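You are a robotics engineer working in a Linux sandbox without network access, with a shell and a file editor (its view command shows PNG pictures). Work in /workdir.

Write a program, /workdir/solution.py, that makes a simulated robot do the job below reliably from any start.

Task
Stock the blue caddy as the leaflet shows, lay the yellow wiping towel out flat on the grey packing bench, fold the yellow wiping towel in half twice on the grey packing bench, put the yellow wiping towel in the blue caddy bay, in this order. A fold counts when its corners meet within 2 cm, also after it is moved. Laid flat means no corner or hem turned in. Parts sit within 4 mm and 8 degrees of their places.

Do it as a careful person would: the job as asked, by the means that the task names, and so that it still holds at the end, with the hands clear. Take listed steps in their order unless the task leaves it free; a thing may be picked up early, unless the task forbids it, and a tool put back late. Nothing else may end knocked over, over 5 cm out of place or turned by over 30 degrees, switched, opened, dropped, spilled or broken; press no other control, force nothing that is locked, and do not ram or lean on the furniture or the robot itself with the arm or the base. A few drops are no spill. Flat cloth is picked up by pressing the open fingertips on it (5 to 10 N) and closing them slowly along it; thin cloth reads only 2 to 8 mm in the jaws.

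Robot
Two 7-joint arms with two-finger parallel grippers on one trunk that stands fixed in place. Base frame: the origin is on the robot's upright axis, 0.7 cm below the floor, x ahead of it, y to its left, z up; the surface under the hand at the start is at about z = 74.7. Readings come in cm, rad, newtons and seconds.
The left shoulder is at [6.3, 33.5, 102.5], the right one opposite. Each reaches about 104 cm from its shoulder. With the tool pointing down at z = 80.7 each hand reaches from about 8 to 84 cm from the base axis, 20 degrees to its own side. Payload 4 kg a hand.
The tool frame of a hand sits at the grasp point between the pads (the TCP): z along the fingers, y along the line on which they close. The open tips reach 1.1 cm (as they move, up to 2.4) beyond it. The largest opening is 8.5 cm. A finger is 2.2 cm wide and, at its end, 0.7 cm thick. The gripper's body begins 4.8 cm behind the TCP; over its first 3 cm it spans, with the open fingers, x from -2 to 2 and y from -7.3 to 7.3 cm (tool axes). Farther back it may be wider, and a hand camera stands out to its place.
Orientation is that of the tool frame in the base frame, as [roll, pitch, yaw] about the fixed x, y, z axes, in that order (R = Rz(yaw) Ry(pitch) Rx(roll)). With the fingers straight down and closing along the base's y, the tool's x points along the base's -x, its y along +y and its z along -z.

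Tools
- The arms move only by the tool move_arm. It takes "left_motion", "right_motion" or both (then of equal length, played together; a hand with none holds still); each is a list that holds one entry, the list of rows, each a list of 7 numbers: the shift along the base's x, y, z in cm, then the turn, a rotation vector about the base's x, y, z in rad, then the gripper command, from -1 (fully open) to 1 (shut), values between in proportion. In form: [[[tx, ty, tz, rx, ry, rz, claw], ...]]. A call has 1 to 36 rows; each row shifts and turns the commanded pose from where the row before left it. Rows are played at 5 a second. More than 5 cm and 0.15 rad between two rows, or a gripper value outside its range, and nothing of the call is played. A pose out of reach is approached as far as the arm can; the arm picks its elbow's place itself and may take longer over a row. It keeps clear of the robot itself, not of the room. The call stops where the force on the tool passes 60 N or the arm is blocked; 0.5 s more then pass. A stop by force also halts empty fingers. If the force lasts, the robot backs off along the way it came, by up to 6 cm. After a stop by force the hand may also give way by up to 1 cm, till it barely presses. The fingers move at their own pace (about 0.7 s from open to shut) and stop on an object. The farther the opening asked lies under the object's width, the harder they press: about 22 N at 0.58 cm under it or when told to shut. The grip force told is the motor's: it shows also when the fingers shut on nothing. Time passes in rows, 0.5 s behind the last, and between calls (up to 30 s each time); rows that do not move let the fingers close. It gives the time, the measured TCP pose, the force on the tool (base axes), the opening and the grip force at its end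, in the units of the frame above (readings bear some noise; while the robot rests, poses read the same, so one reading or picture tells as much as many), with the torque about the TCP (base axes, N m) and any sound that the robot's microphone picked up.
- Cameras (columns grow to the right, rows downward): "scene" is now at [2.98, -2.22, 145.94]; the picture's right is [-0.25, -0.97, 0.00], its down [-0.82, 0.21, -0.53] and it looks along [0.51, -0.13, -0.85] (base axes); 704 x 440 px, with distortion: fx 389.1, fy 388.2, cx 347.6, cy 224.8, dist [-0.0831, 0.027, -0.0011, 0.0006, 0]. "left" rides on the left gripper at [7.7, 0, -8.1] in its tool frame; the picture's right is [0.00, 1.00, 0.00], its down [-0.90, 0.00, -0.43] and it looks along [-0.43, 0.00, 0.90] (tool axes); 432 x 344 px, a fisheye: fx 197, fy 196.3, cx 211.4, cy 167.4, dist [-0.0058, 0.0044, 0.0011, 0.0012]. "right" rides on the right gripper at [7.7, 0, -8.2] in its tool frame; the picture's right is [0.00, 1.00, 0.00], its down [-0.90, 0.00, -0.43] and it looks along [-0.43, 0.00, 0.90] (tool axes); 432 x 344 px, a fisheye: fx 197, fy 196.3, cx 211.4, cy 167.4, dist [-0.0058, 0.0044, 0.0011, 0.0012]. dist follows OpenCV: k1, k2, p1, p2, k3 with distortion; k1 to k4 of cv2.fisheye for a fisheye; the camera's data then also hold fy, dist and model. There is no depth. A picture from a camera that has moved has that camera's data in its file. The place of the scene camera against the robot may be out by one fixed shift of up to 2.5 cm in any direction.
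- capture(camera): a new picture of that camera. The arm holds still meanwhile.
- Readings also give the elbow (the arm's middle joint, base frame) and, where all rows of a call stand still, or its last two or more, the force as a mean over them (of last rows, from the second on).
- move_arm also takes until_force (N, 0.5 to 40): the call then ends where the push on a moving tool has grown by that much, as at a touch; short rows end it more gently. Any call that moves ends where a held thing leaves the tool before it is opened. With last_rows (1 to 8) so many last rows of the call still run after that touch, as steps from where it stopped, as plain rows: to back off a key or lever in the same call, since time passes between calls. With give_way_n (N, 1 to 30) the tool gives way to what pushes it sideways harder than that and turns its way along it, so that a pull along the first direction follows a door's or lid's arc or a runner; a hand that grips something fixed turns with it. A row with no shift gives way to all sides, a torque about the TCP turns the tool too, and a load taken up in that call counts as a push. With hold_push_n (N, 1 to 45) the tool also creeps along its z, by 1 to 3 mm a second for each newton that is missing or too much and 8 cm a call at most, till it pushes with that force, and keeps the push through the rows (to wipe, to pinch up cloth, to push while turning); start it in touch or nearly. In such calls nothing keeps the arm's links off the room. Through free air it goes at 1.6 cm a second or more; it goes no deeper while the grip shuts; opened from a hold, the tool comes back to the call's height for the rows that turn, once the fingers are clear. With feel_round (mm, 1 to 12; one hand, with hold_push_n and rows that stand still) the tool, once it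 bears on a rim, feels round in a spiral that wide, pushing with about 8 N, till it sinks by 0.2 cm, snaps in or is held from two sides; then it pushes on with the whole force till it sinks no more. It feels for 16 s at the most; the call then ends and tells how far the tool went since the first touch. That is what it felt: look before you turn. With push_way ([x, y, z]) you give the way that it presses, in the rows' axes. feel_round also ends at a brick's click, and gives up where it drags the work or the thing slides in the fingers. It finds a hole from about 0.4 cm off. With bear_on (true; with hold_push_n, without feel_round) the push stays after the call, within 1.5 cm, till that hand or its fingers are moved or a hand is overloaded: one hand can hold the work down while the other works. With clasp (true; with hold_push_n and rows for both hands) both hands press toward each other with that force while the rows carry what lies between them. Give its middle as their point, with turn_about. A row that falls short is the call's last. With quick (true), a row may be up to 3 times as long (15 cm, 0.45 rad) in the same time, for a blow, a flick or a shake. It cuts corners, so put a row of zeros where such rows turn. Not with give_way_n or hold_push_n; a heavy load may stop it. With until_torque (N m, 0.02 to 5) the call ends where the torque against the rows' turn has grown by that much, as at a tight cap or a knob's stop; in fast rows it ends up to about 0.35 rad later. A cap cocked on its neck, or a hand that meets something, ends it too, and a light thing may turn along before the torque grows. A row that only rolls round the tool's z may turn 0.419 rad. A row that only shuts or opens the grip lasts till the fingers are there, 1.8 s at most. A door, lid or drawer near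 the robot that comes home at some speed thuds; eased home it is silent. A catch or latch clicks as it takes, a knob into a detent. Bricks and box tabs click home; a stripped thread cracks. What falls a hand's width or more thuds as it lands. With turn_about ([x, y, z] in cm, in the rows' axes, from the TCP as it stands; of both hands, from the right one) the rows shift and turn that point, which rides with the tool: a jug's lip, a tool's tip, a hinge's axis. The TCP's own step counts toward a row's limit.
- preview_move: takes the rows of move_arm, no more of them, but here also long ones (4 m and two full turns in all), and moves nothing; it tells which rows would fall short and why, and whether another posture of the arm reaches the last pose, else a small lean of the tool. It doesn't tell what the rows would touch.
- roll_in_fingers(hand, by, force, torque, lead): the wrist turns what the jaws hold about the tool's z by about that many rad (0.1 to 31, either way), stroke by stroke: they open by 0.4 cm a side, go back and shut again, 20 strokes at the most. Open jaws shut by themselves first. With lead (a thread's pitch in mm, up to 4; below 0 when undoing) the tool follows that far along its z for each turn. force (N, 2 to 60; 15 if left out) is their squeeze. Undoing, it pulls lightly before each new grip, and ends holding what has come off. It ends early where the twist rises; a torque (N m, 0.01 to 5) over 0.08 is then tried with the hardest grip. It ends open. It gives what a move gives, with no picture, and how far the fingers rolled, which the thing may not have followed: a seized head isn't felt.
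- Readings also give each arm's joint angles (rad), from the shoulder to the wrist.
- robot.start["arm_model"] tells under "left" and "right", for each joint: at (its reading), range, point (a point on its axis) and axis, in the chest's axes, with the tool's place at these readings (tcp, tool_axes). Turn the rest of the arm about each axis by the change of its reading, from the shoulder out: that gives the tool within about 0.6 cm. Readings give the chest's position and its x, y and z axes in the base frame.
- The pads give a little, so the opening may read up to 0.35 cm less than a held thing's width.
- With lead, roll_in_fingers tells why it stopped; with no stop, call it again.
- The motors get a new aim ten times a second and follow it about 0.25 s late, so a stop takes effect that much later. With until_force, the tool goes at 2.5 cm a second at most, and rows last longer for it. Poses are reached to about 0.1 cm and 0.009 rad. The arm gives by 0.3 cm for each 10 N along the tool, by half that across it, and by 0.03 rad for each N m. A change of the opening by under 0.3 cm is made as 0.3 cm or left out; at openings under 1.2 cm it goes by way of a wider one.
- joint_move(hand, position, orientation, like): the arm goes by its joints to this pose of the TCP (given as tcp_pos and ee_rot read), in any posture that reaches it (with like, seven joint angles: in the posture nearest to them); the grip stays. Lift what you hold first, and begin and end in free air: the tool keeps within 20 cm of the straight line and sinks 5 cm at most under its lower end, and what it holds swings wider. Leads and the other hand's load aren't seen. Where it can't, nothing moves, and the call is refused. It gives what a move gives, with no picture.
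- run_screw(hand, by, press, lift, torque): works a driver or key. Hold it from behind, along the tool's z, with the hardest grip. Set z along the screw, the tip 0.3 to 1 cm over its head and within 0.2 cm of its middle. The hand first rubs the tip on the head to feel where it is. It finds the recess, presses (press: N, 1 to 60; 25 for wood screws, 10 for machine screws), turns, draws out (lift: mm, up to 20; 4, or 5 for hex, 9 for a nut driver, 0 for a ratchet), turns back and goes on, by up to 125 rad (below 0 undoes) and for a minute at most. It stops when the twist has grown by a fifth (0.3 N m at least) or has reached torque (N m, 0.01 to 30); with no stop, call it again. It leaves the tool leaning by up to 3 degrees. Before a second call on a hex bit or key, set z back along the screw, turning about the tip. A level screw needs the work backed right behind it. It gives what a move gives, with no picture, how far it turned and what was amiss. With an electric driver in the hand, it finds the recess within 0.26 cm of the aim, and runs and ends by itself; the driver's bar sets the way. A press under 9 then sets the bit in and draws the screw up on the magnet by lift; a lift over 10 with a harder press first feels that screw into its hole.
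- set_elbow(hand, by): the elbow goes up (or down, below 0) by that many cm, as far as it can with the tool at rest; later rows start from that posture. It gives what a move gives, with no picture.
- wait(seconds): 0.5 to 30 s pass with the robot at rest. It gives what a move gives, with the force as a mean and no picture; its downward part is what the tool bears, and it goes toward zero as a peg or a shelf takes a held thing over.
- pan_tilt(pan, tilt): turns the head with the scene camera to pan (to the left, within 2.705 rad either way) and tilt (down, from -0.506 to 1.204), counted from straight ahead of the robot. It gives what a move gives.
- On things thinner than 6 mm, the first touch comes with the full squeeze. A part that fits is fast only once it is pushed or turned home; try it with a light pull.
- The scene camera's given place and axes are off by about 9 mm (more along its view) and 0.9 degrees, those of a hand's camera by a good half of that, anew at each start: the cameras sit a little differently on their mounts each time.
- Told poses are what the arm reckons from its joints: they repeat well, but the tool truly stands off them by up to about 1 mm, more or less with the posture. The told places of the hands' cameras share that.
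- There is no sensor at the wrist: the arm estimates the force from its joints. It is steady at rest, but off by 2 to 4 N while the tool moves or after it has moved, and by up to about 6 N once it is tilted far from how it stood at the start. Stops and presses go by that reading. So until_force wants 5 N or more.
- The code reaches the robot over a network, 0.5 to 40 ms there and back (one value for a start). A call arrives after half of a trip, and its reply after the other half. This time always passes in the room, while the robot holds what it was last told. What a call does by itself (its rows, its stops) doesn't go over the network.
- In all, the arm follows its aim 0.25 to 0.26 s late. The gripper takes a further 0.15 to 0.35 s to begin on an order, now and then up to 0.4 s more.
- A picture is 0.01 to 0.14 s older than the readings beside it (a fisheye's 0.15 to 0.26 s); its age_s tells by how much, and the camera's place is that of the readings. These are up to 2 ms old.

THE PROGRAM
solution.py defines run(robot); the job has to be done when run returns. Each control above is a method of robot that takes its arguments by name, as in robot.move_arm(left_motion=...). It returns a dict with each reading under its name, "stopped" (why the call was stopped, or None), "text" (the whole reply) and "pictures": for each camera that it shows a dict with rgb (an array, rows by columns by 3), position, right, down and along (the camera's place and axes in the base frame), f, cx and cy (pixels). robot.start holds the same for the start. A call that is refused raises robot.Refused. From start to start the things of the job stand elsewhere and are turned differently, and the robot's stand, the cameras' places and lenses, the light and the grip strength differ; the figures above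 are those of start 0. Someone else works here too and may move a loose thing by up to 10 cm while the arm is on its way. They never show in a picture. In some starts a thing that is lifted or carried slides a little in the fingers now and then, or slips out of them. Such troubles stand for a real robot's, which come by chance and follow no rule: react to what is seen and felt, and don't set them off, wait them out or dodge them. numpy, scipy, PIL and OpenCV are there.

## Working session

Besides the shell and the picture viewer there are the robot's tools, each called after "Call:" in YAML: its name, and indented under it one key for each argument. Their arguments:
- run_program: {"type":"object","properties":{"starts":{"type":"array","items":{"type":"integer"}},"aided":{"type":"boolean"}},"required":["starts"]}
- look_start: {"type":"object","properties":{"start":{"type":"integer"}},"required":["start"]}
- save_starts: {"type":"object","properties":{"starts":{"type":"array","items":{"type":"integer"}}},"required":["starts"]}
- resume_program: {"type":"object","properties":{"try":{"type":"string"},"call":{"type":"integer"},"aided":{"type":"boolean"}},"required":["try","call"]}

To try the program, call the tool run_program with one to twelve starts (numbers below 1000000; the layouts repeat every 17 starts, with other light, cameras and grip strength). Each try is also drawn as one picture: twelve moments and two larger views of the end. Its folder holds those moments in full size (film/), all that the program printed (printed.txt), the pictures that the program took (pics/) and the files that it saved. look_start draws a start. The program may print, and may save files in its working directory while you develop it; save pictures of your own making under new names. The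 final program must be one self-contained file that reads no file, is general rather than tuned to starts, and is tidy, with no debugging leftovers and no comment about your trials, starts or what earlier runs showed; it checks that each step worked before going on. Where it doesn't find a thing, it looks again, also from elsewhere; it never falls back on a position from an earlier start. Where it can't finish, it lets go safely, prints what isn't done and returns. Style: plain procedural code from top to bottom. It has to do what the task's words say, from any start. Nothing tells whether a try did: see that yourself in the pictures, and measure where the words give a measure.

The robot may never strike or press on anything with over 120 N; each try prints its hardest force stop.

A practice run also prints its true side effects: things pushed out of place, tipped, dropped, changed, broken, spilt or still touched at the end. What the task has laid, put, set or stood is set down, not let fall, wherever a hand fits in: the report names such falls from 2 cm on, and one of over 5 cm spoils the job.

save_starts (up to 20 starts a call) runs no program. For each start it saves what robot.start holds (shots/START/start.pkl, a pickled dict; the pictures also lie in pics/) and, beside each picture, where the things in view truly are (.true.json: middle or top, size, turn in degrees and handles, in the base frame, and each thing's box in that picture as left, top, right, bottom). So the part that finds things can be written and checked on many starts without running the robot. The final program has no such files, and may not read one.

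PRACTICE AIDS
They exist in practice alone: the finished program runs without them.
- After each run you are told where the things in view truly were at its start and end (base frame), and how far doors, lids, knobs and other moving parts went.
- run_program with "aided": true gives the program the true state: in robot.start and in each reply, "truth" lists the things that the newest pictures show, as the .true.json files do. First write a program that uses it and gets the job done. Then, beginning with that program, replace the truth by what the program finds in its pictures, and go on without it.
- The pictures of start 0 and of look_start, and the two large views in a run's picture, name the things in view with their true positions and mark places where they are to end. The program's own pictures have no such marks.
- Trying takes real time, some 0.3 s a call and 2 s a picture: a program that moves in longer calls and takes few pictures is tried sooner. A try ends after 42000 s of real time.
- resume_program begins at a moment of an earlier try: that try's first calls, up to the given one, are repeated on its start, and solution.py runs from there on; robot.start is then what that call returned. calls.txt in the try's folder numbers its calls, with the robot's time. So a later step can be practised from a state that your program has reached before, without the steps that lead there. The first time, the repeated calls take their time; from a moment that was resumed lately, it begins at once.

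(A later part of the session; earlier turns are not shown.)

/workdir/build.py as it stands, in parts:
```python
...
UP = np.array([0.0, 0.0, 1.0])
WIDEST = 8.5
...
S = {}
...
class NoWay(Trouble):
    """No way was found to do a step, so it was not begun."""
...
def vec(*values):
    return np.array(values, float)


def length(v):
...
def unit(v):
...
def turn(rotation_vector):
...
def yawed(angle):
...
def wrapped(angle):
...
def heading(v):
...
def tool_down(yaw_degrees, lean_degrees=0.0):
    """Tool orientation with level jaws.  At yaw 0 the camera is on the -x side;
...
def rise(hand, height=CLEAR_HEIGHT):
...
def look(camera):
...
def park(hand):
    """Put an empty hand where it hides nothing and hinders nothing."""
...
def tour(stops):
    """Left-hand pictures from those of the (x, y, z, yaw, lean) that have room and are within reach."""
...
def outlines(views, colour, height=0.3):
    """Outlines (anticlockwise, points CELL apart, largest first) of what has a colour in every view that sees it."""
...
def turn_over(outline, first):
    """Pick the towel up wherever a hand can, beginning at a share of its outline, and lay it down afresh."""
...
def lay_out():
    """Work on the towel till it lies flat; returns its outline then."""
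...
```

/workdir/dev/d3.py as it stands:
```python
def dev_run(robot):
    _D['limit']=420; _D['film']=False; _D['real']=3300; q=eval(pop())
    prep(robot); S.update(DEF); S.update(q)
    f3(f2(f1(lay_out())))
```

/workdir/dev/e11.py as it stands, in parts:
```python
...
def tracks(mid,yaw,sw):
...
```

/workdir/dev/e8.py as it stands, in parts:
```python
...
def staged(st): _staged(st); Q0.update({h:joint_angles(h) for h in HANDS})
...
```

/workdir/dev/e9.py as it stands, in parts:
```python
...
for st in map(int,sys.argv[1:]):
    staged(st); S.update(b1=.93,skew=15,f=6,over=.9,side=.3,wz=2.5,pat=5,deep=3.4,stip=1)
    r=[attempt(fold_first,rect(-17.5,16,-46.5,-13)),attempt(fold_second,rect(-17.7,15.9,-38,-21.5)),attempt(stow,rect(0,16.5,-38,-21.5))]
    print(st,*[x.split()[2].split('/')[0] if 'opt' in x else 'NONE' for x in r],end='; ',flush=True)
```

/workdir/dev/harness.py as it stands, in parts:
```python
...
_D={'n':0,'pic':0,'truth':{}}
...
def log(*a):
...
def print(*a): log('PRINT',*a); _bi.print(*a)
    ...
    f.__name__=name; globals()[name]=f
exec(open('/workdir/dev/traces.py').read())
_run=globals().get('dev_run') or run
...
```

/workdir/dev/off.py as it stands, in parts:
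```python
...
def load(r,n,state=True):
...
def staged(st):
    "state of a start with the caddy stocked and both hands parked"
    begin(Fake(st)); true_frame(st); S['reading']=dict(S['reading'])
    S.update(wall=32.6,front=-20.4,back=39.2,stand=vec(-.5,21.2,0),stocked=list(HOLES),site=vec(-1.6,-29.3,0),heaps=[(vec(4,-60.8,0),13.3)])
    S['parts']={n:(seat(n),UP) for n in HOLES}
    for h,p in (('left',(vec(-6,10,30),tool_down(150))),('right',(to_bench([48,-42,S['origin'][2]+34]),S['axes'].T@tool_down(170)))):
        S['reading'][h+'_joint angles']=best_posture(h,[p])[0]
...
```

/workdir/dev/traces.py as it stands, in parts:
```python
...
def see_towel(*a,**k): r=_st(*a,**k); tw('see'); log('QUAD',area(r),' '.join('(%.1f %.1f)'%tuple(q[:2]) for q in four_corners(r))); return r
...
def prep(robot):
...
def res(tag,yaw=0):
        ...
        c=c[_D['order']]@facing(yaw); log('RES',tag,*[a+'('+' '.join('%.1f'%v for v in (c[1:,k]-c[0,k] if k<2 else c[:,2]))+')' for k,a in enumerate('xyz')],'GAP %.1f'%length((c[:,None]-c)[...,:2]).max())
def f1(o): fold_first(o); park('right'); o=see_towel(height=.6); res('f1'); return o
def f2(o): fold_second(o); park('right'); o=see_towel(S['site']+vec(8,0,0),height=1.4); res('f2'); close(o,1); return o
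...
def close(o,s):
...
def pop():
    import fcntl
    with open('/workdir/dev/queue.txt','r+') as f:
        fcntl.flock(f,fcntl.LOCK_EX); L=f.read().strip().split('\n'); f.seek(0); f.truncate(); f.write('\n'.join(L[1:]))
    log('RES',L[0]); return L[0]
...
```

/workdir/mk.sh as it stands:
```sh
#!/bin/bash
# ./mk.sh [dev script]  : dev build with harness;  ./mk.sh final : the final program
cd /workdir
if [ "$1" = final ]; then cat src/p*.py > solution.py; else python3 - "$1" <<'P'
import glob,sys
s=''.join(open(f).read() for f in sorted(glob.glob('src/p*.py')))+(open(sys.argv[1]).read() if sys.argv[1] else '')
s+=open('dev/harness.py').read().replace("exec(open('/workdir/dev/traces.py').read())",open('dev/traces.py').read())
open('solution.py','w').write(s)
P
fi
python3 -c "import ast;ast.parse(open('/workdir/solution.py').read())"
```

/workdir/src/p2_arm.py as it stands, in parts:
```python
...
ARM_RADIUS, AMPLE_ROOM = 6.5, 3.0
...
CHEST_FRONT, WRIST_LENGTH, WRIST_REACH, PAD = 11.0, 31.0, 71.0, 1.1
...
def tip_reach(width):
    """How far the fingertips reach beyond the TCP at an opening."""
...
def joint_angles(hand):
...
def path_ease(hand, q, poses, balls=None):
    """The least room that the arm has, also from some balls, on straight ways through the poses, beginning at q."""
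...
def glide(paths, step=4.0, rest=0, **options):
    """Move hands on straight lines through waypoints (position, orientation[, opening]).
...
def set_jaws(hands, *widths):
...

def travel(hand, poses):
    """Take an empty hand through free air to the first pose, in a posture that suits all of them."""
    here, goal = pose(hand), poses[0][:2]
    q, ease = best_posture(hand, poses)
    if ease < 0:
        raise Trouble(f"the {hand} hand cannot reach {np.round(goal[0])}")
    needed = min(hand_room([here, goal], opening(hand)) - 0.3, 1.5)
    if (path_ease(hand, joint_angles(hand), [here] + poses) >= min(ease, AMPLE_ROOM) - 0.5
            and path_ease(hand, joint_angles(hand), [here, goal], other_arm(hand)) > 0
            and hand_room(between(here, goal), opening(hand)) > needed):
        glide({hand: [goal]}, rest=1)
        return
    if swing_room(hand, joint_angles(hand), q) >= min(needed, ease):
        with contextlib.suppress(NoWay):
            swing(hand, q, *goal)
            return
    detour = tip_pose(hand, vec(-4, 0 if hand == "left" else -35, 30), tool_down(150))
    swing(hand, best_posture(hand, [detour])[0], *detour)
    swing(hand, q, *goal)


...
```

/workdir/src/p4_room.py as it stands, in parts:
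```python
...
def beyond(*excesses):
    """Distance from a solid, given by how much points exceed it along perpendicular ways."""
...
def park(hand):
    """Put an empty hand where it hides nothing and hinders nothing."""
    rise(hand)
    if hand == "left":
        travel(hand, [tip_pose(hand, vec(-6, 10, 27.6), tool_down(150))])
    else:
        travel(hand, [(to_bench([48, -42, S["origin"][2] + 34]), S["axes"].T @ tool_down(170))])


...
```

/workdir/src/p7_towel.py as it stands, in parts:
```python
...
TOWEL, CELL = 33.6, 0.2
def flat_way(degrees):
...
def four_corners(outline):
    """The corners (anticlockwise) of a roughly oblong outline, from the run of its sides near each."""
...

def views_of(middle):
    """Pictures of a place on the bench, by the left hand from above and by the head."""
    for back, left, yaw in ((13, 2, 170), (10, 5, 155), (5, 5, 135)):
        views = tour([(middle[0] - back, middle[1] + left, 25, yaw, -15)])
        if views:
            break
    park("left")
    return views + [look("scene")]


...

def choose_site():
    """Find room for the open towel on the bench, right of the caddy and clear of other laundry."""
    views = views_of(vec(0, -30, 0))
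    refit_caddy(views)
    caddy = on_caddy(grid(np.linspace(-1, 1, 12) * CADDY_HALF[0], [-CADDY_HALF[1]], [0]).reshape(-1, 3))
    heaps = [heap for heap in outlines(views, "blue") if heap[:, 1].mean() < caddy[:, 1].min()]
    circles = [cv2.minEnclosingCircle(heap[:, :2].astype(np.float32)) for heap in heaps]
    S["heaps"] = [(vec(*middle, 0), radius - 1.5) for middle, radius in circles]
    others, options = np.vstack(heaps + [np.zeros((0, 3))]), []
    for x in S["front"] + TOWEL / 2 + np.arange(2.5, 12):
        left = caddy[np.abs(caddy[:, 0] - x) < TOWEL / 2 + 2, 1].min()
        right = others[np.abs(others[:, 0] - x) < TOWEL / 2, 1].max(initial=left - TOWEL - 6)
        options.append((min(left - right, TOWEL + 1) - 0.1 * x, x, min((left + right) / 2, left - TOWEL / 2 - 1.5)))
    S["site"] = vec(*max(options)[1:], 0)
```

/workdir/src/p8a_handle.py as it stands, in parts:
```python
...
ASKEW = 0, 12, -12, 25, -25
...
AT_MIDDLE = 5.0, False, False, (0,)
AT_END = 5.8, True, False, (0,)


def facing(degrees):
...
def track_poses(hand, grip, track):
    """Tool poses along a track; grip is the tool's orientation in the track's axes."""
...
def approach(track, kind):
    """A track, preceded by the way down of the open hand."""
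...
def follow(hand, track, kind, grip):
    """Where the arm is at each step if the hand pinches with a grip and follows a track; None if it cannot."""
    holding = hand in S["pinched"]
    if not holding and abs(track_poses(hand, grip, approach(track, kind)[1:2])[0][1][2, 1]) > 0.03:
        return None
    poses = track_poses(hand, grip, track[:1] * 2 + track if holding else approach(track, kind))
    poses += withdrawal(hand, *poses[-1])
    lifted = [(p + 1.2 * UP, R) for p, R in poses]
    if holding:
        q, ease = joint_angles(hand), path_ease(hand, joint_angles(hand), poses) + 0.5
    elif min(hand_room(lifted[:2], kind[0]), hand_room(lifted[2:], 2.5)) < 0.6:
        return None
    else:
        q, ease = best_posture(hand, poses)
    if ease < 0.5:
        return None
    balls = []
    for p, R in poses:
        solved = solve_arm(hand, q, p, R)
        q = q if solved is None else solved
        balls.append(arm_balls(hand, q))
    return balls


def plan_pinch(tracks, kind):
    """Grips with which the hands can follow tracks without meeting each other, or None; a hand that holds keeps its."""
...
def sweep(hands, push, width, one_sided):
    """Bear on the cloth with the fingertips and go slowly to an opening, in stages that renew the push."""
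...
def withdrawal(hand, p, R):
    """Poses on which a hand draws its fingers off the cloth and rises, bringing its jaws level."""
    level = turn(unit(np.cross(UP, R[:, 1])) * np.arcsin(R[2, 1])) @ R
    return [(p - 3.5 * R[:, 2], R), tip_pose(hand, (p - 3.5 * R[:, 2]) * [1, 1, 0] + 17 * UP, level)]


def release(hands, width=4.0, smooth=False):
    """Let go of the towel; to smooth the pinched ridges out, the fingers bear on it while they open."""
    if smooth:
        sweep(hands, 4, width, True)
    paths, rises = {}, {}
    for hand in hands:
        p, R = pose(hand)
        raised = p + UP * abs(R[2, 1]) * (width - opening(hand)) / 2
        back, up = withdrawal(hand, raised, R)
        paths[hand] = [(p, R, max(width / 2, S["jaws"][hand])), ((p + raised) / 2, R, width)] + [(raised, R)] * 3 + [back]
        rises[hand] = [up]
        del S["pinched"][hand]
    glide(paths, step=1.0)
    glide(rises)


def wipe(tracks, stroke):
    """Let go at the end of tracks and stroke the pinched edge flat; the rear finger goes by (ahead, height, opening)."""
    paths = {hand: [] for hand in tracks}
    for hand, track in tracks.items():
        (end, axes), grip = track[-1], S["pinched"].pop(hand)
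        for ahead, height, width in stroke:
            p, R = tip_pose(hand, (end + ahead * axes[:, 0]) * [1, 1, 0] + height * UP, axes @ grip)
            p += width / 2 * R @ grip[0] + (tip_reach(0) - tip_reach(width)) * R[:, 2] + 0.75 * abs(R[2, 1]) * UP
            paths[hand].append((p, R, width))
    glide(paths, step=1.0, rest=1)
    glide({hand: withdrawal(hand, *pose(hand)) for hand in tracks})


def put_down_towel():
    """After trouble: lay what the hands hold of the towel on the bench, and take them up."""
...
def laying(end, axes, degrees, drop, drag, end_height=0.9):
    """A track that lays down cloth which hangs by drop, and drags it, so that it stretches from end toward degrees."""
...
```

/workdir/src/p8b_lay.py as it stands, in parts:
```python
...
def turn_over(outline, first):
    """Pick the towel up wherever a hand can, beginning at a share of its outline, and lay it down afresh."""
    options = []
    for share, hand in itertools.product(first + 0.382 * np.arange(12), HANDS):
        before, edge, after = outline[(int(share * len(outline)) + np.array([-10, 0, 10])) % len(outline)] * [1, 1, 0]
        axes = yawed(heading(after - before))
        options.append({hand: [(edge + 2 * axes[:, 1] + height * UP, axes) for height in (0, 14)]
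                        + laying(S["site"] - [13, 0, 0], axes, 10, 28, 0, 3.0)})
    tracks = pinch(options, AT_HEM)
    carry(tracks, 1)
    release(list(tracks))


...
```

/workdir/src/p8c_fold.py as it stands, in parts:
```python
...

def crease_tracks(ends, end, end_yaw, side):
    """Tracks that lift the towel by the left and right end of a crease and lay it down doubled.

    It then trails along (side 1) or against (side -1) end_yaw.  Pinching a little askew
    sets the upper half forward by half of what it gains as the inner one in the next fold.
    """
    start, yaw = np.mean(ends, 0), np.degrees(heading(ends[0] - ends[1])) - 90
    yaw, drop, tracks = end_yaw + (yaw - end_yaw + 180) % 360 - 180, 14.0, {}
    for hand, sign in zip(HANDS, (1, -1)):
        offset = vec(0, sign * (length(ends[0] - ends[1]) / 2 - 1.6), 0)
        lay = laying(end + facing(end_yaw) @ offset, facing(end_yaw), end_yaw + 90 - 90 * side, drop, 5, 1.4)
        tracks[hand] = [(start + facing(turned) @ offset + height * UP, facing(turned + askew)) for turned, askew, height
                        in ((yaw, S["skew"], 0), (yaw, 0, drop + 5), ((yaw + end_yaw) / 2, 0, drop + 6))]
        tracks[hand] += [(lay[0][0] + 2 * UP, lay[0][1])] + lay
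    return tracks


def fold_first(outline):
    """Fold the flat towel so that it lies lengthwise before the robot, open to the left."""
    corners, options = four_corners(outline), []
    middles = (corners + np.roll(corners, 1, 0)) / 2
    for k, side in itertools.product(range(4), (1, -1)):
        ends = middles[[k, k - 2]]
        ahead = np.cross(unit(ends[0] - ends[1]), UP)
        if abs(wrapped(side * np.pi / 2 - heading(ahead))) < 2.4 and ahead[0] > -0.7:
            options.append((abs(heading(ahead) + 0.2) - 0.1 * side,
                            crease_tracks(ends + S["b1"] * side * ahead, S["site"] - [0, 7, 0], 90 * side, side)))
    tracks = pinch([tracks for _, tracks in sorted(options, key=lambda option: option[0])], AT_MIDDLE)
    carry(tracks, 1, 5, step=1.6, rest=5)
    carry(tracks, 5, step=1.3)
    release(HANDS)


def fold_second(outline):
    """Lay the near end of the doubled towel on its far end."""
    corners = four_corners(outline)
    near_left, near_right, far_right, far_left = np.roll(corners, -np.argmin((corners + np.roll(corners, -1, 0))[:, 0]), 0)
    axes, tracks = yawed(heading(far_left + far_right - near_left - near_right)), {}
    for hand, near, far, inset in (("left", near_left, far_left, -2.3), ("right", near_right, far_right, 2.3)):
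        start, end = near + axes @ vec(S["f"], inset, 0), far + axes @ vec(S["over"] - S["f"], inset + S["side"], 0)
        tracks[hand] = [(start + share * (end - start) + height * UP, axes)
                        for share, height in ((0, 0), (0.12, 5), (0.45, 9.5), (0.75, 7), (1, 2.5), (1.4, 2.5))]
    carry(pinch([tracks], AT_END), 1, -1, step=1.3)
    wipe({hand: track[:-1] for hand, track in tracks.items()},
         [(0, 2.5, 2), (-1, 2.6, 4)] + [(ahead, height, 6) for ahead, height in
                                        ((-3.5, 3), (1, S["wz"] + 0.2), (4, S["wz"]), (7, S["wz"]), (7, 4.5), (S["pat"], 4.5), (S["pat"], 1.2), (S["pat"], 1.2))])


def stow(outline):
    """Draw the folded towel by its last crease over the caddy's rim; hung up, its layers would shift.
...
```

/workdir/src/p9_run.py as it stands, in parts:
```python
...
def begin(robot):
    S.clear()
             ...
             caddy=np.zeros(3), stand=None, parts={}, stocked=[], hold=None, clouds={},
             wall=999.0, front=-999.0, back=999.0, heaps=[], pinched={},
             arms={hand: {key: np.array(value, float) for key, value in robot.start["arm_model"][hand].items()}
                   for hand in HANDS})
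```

```bash
cd /workdir && python3 - <<'E'
import re
def sub(f,a,b):
    s=open(f).read(); assert s.count(a)==1,(f,a,s.count(a)); open(f,'w').write(s.replace(a,b))
sub('src/p7_towel.py','left - TOWEL / 2 - 1.5)))','left - TOWEL / 2 - 1.0)))')
sub('src/p7_towel.py','''    others, options = np.vstack(heaps + [np.zeros((0, 3))]), []
''','''    S["laundry"] = others = np.vstack(heaps + [np.zeros((0, 3))])
    options = []
''')
sub('src/p2_arm.py','''def travel(hand, poses):
    """Take an empty hand through free air to the first pose, in a posture that suits all of them."""''','''def travel(hand, poses, twist=np.inf):
    """Take an empty hand through free air to the first pose, in a posture that suits all of them.

    The present posture is kept if it serves and its third joint is within twist of the best one's.
    """''')
sub('src/p2_arm.py','''    if (path_ease(hand, joint_angles(hand), [here] + poses) >= min(ease, AMPLE_ROOM) - 0.5
''','''    if (abs(joint_angles(hand)[2] - q[2]) < twist
            and path_ease(hand, joint_angles(hand), [here] + poses) >= min(ease, AMPLE_ROOM) - 0.5
''')
sub('src/p4_room.py','''tool_down(150))])
    else:''','''tool_down(150))], twist=1.0)
    else:''')
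sub('src/p4_room.py','''S["axes"].T @ tool_down(170))])''','''S["axes"].T @ tool_down(170))], twist=0.7)''')
sub('src/p8a_handle.py','''    if not holding and abs(track_poses(hand, grip, approach(track, kind)[1:2])[0][1][2, 1]) > 0.03:
        return None
''','''    if not holding:
        p, R = track_poses(hand, grip, approach(track, kind)[1:2])[0]
        x, y, _ = ((S["laundry"] - p - tip_reach(0.0) * R[:, 2]) @ yawed(heading(R[:, 1]))).T
        if abs(R[2, 1]) > 0.03 or np.any(beyond(np.abs(x) - kind[0] / 2, np.abs(y) - PAD) < 1.5):
            return None
''')
sub('src/p8a_handle.py','''AT_END = 5.8, True, False, (0,)
''','''AT_END = 5.8, True, False, (0,)
STROKE = 8.0, True, False, ASKEW
''')
sub('src/p8a_handle.py','''def wipe(tracks, stroke):''','''def smooth_out(point, toward):
    """Pin the towel at a point with one finger of the left hand, and stroke it with the other toward a second point."""
    track = [(point, yawed(heading(point - toward)))]
    grips = plan_pinch({"left": track}, STROKE)
    if not grips:
        raise NoWay("the towel cannot be reached there")
    poses = track_poses("left", grips["left"], approach(track, STROKE))
    set_jaws(["left"], 1.3)
    travel("left", poses)
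    S["pinched"].update(grips)
    glide({"left": [(poses[2][0] + 3 * UP, poses[2][1])]}, step=3.0, rest=1)
    release(["left"], STROKE[0], smooth=True)


def wipe(tracks, stroke):''')
sub('src/p8a_handle.py','sweep(hands, 4, width, True)','sweep(hands, S.get("push", 4), width, True)')
sub('src/p8b_lay.py','''for height in (0, 14)]
                        + laying(''','''for height in (0, 28)]
                        + [(S["site"] + 33 * UP, axes)] + laying(''')
s=open('src/p8c_fold.py').read()
s=s.replace('''        tracks[hand] += [(lay[0][0] + 2 * UP, lay[0][1])] + lay
''','''        tracks[hand] += [(lay[0][0] + 2 * UP, lay[0][1])]
        tracks[hand] += [(point, axes @ turn([0, -side * tip * share, 0]))
                         for (point, axes), share in zip(lay, (0, 0, 0.3, 0.9, 1))]
''').replace('def crease_tracks(ends, end, end_yaw, side):','def crease_tracks(ends, end, end_yaw, side, tip):')
s=s.replace('''    for k, side in itertools.product(range(4), (1, -1)):''','''    for k, side, tip in itertools.product(range(4), (1, -1), {S["tip"], 0}):''')
s=s.replace('''            options.append((abs(heading(ahead) + 0.2) - 0.1 * side,
                            crease_tracks(ends + S["b1"] * side * ahead, S["site"] - [0, 7, 0], 90 * side, side)))''','''            options.append((abs(wrapped(side * np.pi / 2 - heading(ahead))) - 0.1 * side - tip,
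                            crease_tracks(ends + S["b1"] * side * ahead, S["site"] - [0, 7, 0], 90 * side, side, tip)))''')
open('src/p8c_fold.py','w').write(s)
E
cat dev/e13.py | head -30; grep -h SITE runs/054*/log.txt | cut -c1-150 | head -4
```

```text
exec(open('dev/off.py').read())
class Done(Exception): pass
def pinch(options,kind):
    for i,tr in enumerate(options):
        g=plan_pinch(tr,kind)
        if g: raise Done('opt %d/%d '%(i,len(options))+' '.join(h[0]+str(np.round(tr[h][0][0][:2]))+RR(g[h]) for h in g))
    raise Done('none of %d'%len(options))
def attempt(f,*a):
    t=time.time()
    try: f(*a)
    except Done as e: return '%s %s %.0fs'%(f.__name__,e,time.time()-t)
for a in sys.argv[2:]:
    r,n=a.split(':'); n=int(n); o=outlines([load(r,n-1),load(r,n)],'towel')[0]; tips=corners_of(o)
    print(a,' '.join('%.0f(%.0f %.0f %.0f°)'%(u,*p[:2],np.degrees(heading(w))) for u,p,w in tips[:4]),'|',*([attempt(spread,neighbours(tips))] if sys.argv[1]=='S' else [attempt(trail,tips),attempt(turn_over,o,0)]))
SITE [ -1.1 -29.58 0. ] (([ 3.72 -60.5 0. ] 12.65) ([ 23.4 -82.2 0. ] 14.94))
SITE [ -1.1 -29.59 0. ] (([ 4.9 -60.5 0. ] 13.69) ([ 23.39 -81.49 0. ] 15.07))
SITE [ -1.1 -29.48 0. ] (([ 4.3 -59.59 0. ] 12.68) ([ 23.29 -81.97 0. ] 15.26))
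SITE [ -1.1 -29.35 0. ] (([ 5.8 -60.58 0. ] 14.06) ([ 24.29 -81.63 0. ] 15.13))
```

```bash
cd /workdir && sed -i 's/np.abs(y) - PAD) < 1.5)/np.abs(y) - PAD) < 0.8)/' src/p8a_handle.py && sed -i 's/heaps=\[\], pinched/heaps=[], laundry=np.zeros((0, 3)), pinched/' src/p9_run.py && python3 - <<'E'
exec(open('/workdir/dev/off.py').read())
for r in ('054_start46','054_start95','054_start27'):
    v=[load(r,11),load(r,12)]
    if v[0]['camera']!='left': v=[load(r,10),load(r,11)]
    h=np.vstack([h for h in outlines(v,'blue') if h[:,1].mean()<-20])
    print(r,[w['camera'] for w in v],' '.join('%d:%.1f'%(x,h[abs(h[:,0]-x)<1,1].max(initial=-99)) for x in range(-10,22,2)))
    if r=='054_start46': np.save('dev/laundry.npy',h)
E
sed -i "s/S\['parts'\]={n:(seat(n),UP) for n in HOLES}/S['parts']={n:(seat(n),UP) for n in HOLES}; S['laundry']=np.load('\/workdir\/dev\/laundry.npy'); S['site']=vec(-1.1,-29,0)/" dev/off.py
sed -i 's/b1=.93,skew=15/tip=.6,b1=.2,skew=10/; s/rect(-17.5,16,-46.5,-13)/rect(-17.5,16,-45.8,-12.3)/' dev/e9.py; time python3 dev/e9.py 0 1 2 3 4 5 6 7 8 9 10 11 12 13 14 15 16 35 42 26 95 46 49 30
```

```text
054_start46 ['left', 'scene'] -10:-99.0 -8:-51.4 -6:-50.4 -4:-50.4 -2:-54.9 0:-49.3 2:-46.4 4:-45.8 6:-45.8 8:-49.0 10:-50.4 12:-50.7 14:-53.7 16:-64.4 18:-76.7 20:-76.7
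054_start95 ['left', 'scene'] -10:-99.0 -8:-51.7 -6:-50.4 -4:-50.2 -2:-54.0 0:-49.4 2:-46.6 4:-45.6 6:-45.6 8:-48.8 10:-50.2 12:-50.4 14:-53.1 16:-75.8 18:-75.8 20:-75.8
054_start27 ['left', 'scene'] -10:-99.0 -8:-52.3 -6:-50.8 -4:-50.6 -2:-52.3 0:-49.8 2:-46.8 4:-46.2 6:-46.4 8:-48.8 10:-50.1 12:-50.6 14:-54.8 16:-65.3 18:-64.0 20:-65.2
0 0 0 0; 1 0 0 0; 2 0 0 0; 3 0 0 0; 4 0 0 0; 5 0 0 0; 6 0 0 0; 7 0 0 0; 8 0 0 0; 9 0 0 0; 10 1 0 0; 11 0 0 0; 12 0 0 0; 13 0 0 0; 14 0 0 0; 15 0 0 0; 16 0 0 0; 35 0 0 0; 42 0 0 0; 26 0 0 0; 95 0 0 0; 46 0 0 0; 49 0 0 0; 
numpy/linalg/_linalg.py:2431: RuntimeWarning: invalid value encountered in det
  r = _umath_linalg.det(a, signature=signature)
Traceback (most recent call last):
  File "/workdir/dev/e9.py", line 8, in <module>
    r=[attempt(fold_first,rect(-17.5,16,-45.8,-12.3)),attempt(fold_second,rect(-17.7,15.9,-38,-21.5)),attempt(stow,rect(0,16.5,-38,-21.5))]
       ~~~~~~~^^^^^^^^^^^^^^^^^^^^^^^^^^^^^^^^^^^^^^^
  File "<string>", line 10, in attempt
  File "/workdir/build.py", line 1877, in fold_first
    tracks = pinch([tracks for _, tracks in sorted(options, key=lambda option: option[0])], AT_MIDDLE)
  File "<string>", line 5, in pinch
  File "/workdir/build.py", line 1539, in plan_pinch
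    balls = follow(hand, tracks[hand], kind, grip)
  File "/workdir/build.py", line 1521, in follow
    q, ease = best_posture(hand, poses)
              ~~~~~~~~~~~~^^^^^^^^^^^^^
  File "/workdir/build.py", line 337, in best_posture
    best = max(best, (q, path_ease(hand, q, poses)), key=lambda option: option[1])
                         ~~~~~~~~~^^^^^^^^^^^^^^^^
  File "/workdir/build.py", line 322, in path_ease
    for p, R in between(start, end, 6.0, 0.25):
                ~~~~~~~^^^^^^^^^^^^^^^^^^^^^^^
  File "/workdir/build.py", line 313, in between
    shift, rotation = end[0] - start[0], turn_of(end[1] @ start[1].T)
                                         ~~~~~~~^^^^^^^^^^^^^^^^^^^^^
  File "/workdir/build.py", line 109, in turn_of
    return Rotation.from_matrix(matrix).as_rotvec()
           ~~~~~~~~~~~~~~~~~~~~^^^^^^^^
  File "scipy/spatial/transform/_rotation.pyx", line 1159, in scipy.spatial.transform._rotation.Rotation.from_matrix
numpy.linalg.LinAlgError: SVD did not converge

real	0m45.185s
user	0m45.307s
sys	0m0.056s
```

```bash
cd /workdir && python3 - <<'E'
def sub(f,a,b):
    s=open(f).read(); assert s.count(a)==1,(f,a,s.count(a)); open(f,'w').write(s.replace(a,b))
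sub('src/p8a_handle.py','np.arcsin(R[2, 1])','np.arctan2(R[2, 1], length(R[:2, 1]))')
sub('src/p7_towel.py','''def choose_site():''','''def corner_view(corner, outward):
    """A close picture of a corner by the left hand, from above and a little from outside."""
    camera = corner + 4.5 * unit(outward)
    for aside in (0, -30, 30, -60, 60, -90, 90, -120, 120):
        yaw = np.degrees(heading(outward)) + aside
        views = tour([(*(camera - 7.7 * flat_way(yaw))[:2], 11, yaw + 180, 0)])
        if views:
            return views[0]
    return views_of(corner)[0]


def choose_site():''')
sub('src/p7_towel.py','''def views_of(middle):''','''def named_corners(outline, degrees=0):
    """The near left, near right, far right and far left corner for someone who looks toward degrees."""
    corners = four_corners(outline)
    return np.roll(corners, -np.argmin((corners + np.roll(corners, -1, 0)) @ flat_way(degrees)), 0)


def views_of(middle):''')
sub('src/p8c_fold.py','''    corners = four_corners(outline)
    near_left, near_right, far_right, far_left = np.roll(corners, -np.argmin((corners + np.roll(corners, -1, 0))[:, 0]), 0)
''','''    near_left, near_right, far_right, far_left = named_corners(outline)
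''')
s=open('dev/traces.py').read()
i=s.index('def f1(o)'); j=s.index('def pop')
s=s[:i]+'''def close(o,deg,ks):
    c=named_corners(o,deg); set_jaws(['left'],WIDEST); log('CLOSE',*[corner_view(c[k],unit(c[k]-c[k-1])+unit(c[k]-c[k-3]))['n'] for k in ks]); rise('left')
def iron(o,deg,us):
    nl,nr,fr,fl=named_corners(o,deg); a=unit(fl-nl); b=np.cross(a,UP)
    for u in us:
        p=nl+a*u+b*S['v'] if u>0 else fl+a*u+b*(S['v']+2.5)/2
        try: smooth_out(p+1.5*UP,fl+b*2+1.5*UP)
        except NoWay: log('RES noiron'); continue
        look('scene'); res('ir',deg)
def f1(o): fold_first(o); park('right'); o=see_towel(height=.6); res('f1'); close(o,0,(3,0)); return o
def f2(o):
    fold_second(o); park('right'); o=see_towel(S['site']+vec(8,0,0),height=1.4); res('f2')
    if S['i2']: iron(o,0,[-11.5])
    close(o,0,[3]); return o
def f3(o): stow(o); o=see_towel(vec(-5,0,0),1.9); res('st',-90); iron(o,-90,[2.2,-11.5]); close(o,-90,[3]); return see_towel(vec(-5,0,0),1.9)
DEF=dict(b1=.2,tip=.6,skew=10,f=6,over=.7,side=0,wz=2.35,pat=5,deep=3.4,stip=.85,v=5,i2=1,push=4)
'''+s[j:]
open('dev/traces.py','w').write(s)
open('dev/d8.py','w').write('''def dev_run(robot):
    _D['limit']=750; _D['film']=False; _D['real']=6300; qs=eval(pop())
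    prep(robot)
    for q in qs:
        S.update(DEF); S.update(q)
        try:
            o=f3(f2(f1(lay_out())))
            if q is not qs[-1]: turn_over(o,(np.argmin(length(o-named_corners(o,-90)[3]))-15)/len(o))
        except Trouble as e: log('RES trouble',str(e)); put_down_towel()
''')
import random
random.seed(3)
L=[]
for i in range(12):
    a=dict(tip=[0,.6][i%2],skew=[0,10][i//2%2],i2=i//4%2,stip=[.4,.85][(i//2+i//4)%2],push=[4,6][(i+i//4)%2],v=[4,7][(i+i//2+i//8)%2])
    b=dict(tip=.6-a['tip'],skew=10-a['skew'],i2=1-a['i2'],stip=round(1.25-a['stip'],2),push=10-a['push'],v=11-a['v'])
    L.append('['+','.join('dict('+','.join(f'{k}={v}' for k,v in d.items())+')' for d in (a,b))+']')
open('dev/queue.txt','w').write('\n'.join(L))
E
cat dev/sum.py; cat > dev/e14.py <<'E'
exec(open('dev/e9.py').read().split('for st in')[0])
for st in map(int,sys.argv[1:]):
    staged(st); r=[]
    for p,t in (((5,-25.5),(16.5,-23.5)),((-1.5,6.5),(.5,-8)),((-4.5,6.5),(.5,-8)),((-1,3.5),(.5,-8))):
        p,t=vec(*p,1.5),vec(*t,1.5); g=plan_pinch({'left':[(p,yawed(heading(p-t)))]},STROKE); r.append(RR(g['left']) if g else None)
    print(st,*r,end='; ')
E
python3 dev/e14.py 0 3 7 10 15 95 49 35
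```

```text
# python3 dev/sum.py RUN : one compact story per start
import sys,glob,re
for d in sorted(sum([glob.glob('/workdir/runs/'+a+'*') for a in sys.argv[1:]],[])):
    out=[]; t=''
    for l in open(d+'/log.txt'):
        l=l.strip(); m=re.search(r' t(\d+) ',l); t=m.group(1) if m else t
        if l.startswith('>>'): w=l.split(); out.append({'trail':'U','turn_over':'T','spread':'S','fold_first':'F1','fold_second':'F2','stow':'ST'}.get(w[1],w[2][:3])+'@'+w[-1])
        elif l.startswith('RES pinch'): out.append(''.join(l.split()[2:]).replace('0.','.'))
        elif l.startswith('TW see'): out.append('[%s:%s]'%(l.split()[2],l.split('open ')[1][2:4]))
        elif l.startswith('RES'): out.append(l[4:].replace('dict','').replace('0.','.'))
        elif l.startswith('PRINT'): out.append('"'+l[6:].replace('towel: ','').replace('; looking again','').replace('the ','')[:34]+'"')
        elif l.startswith('!!') and 'TROUBLE' not in l: out.append(l[:70])
        elif re.match(r'\w*(Error|Trouble)',l.split('.')[-1]): out.append(l[:60])
    print(d.split('start')[1]+':',' '.join(out),'t'+t)
0 (90,-0) (90,-0) (90,-0) (90,-0); 3 (90,-0) (90,-0) (90,-0) (90,-0); 7 (90,-0) (90,-0) (90,-0) (90,-0); 10 (90,-0) (90,-0) (90,-0) (90,-0); 15 (270,-16) (90,-0) (90,-0) (90,-0); 95 (90,-0) (90,-0) (90,-0) (90,-0); 49 (90,-0) (90,-0) (90,-0) (90,-0); 35 (270,-8) (90,-0) (90,-0) (90,-0); 
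```

```bash
cd /workdir && sed -i 's/poses\[2\]\[0\] + 3 \* UP/poses[2][0] + 4.5 * UP/' src/p8a_handle.py && sed -i 's/smooth_out(p+1.5\*UP,fl+b\*2+1.5\*UP)/smooth_out(p,fl+b*2)/' dev/traces.py && sed -i "s/and 'TROUBLE' not in l:/and 'TROUBLE' not in l and 'held thing' not in l:/" dev/sum.py && ./mk.sh dev/d8.py && python3 -m pyflakes solution.py 2>/dev/null | head; head -3 dev/queue.txt
```

```text
[dict(tip=0,skew=0,i2=0,stip=0.4,push=4,v=4),dict(tip=0.6,skew=10,i2=1,stip=0.85,push=6,v=7)]
[dict(tip=0.6,skew=0,i2=0,stip=0.4,push=6,v=7),dict(tip=0.0,skew=10,i2=1,stip=0.85,push=4,v=4)]
[dict(tip=0,skew=10,i2=0,stip=0.85,push=4,v=7),dict(tip=0.6,skew=0,i2=1,stip=0.4,push=6,v=4)]
```

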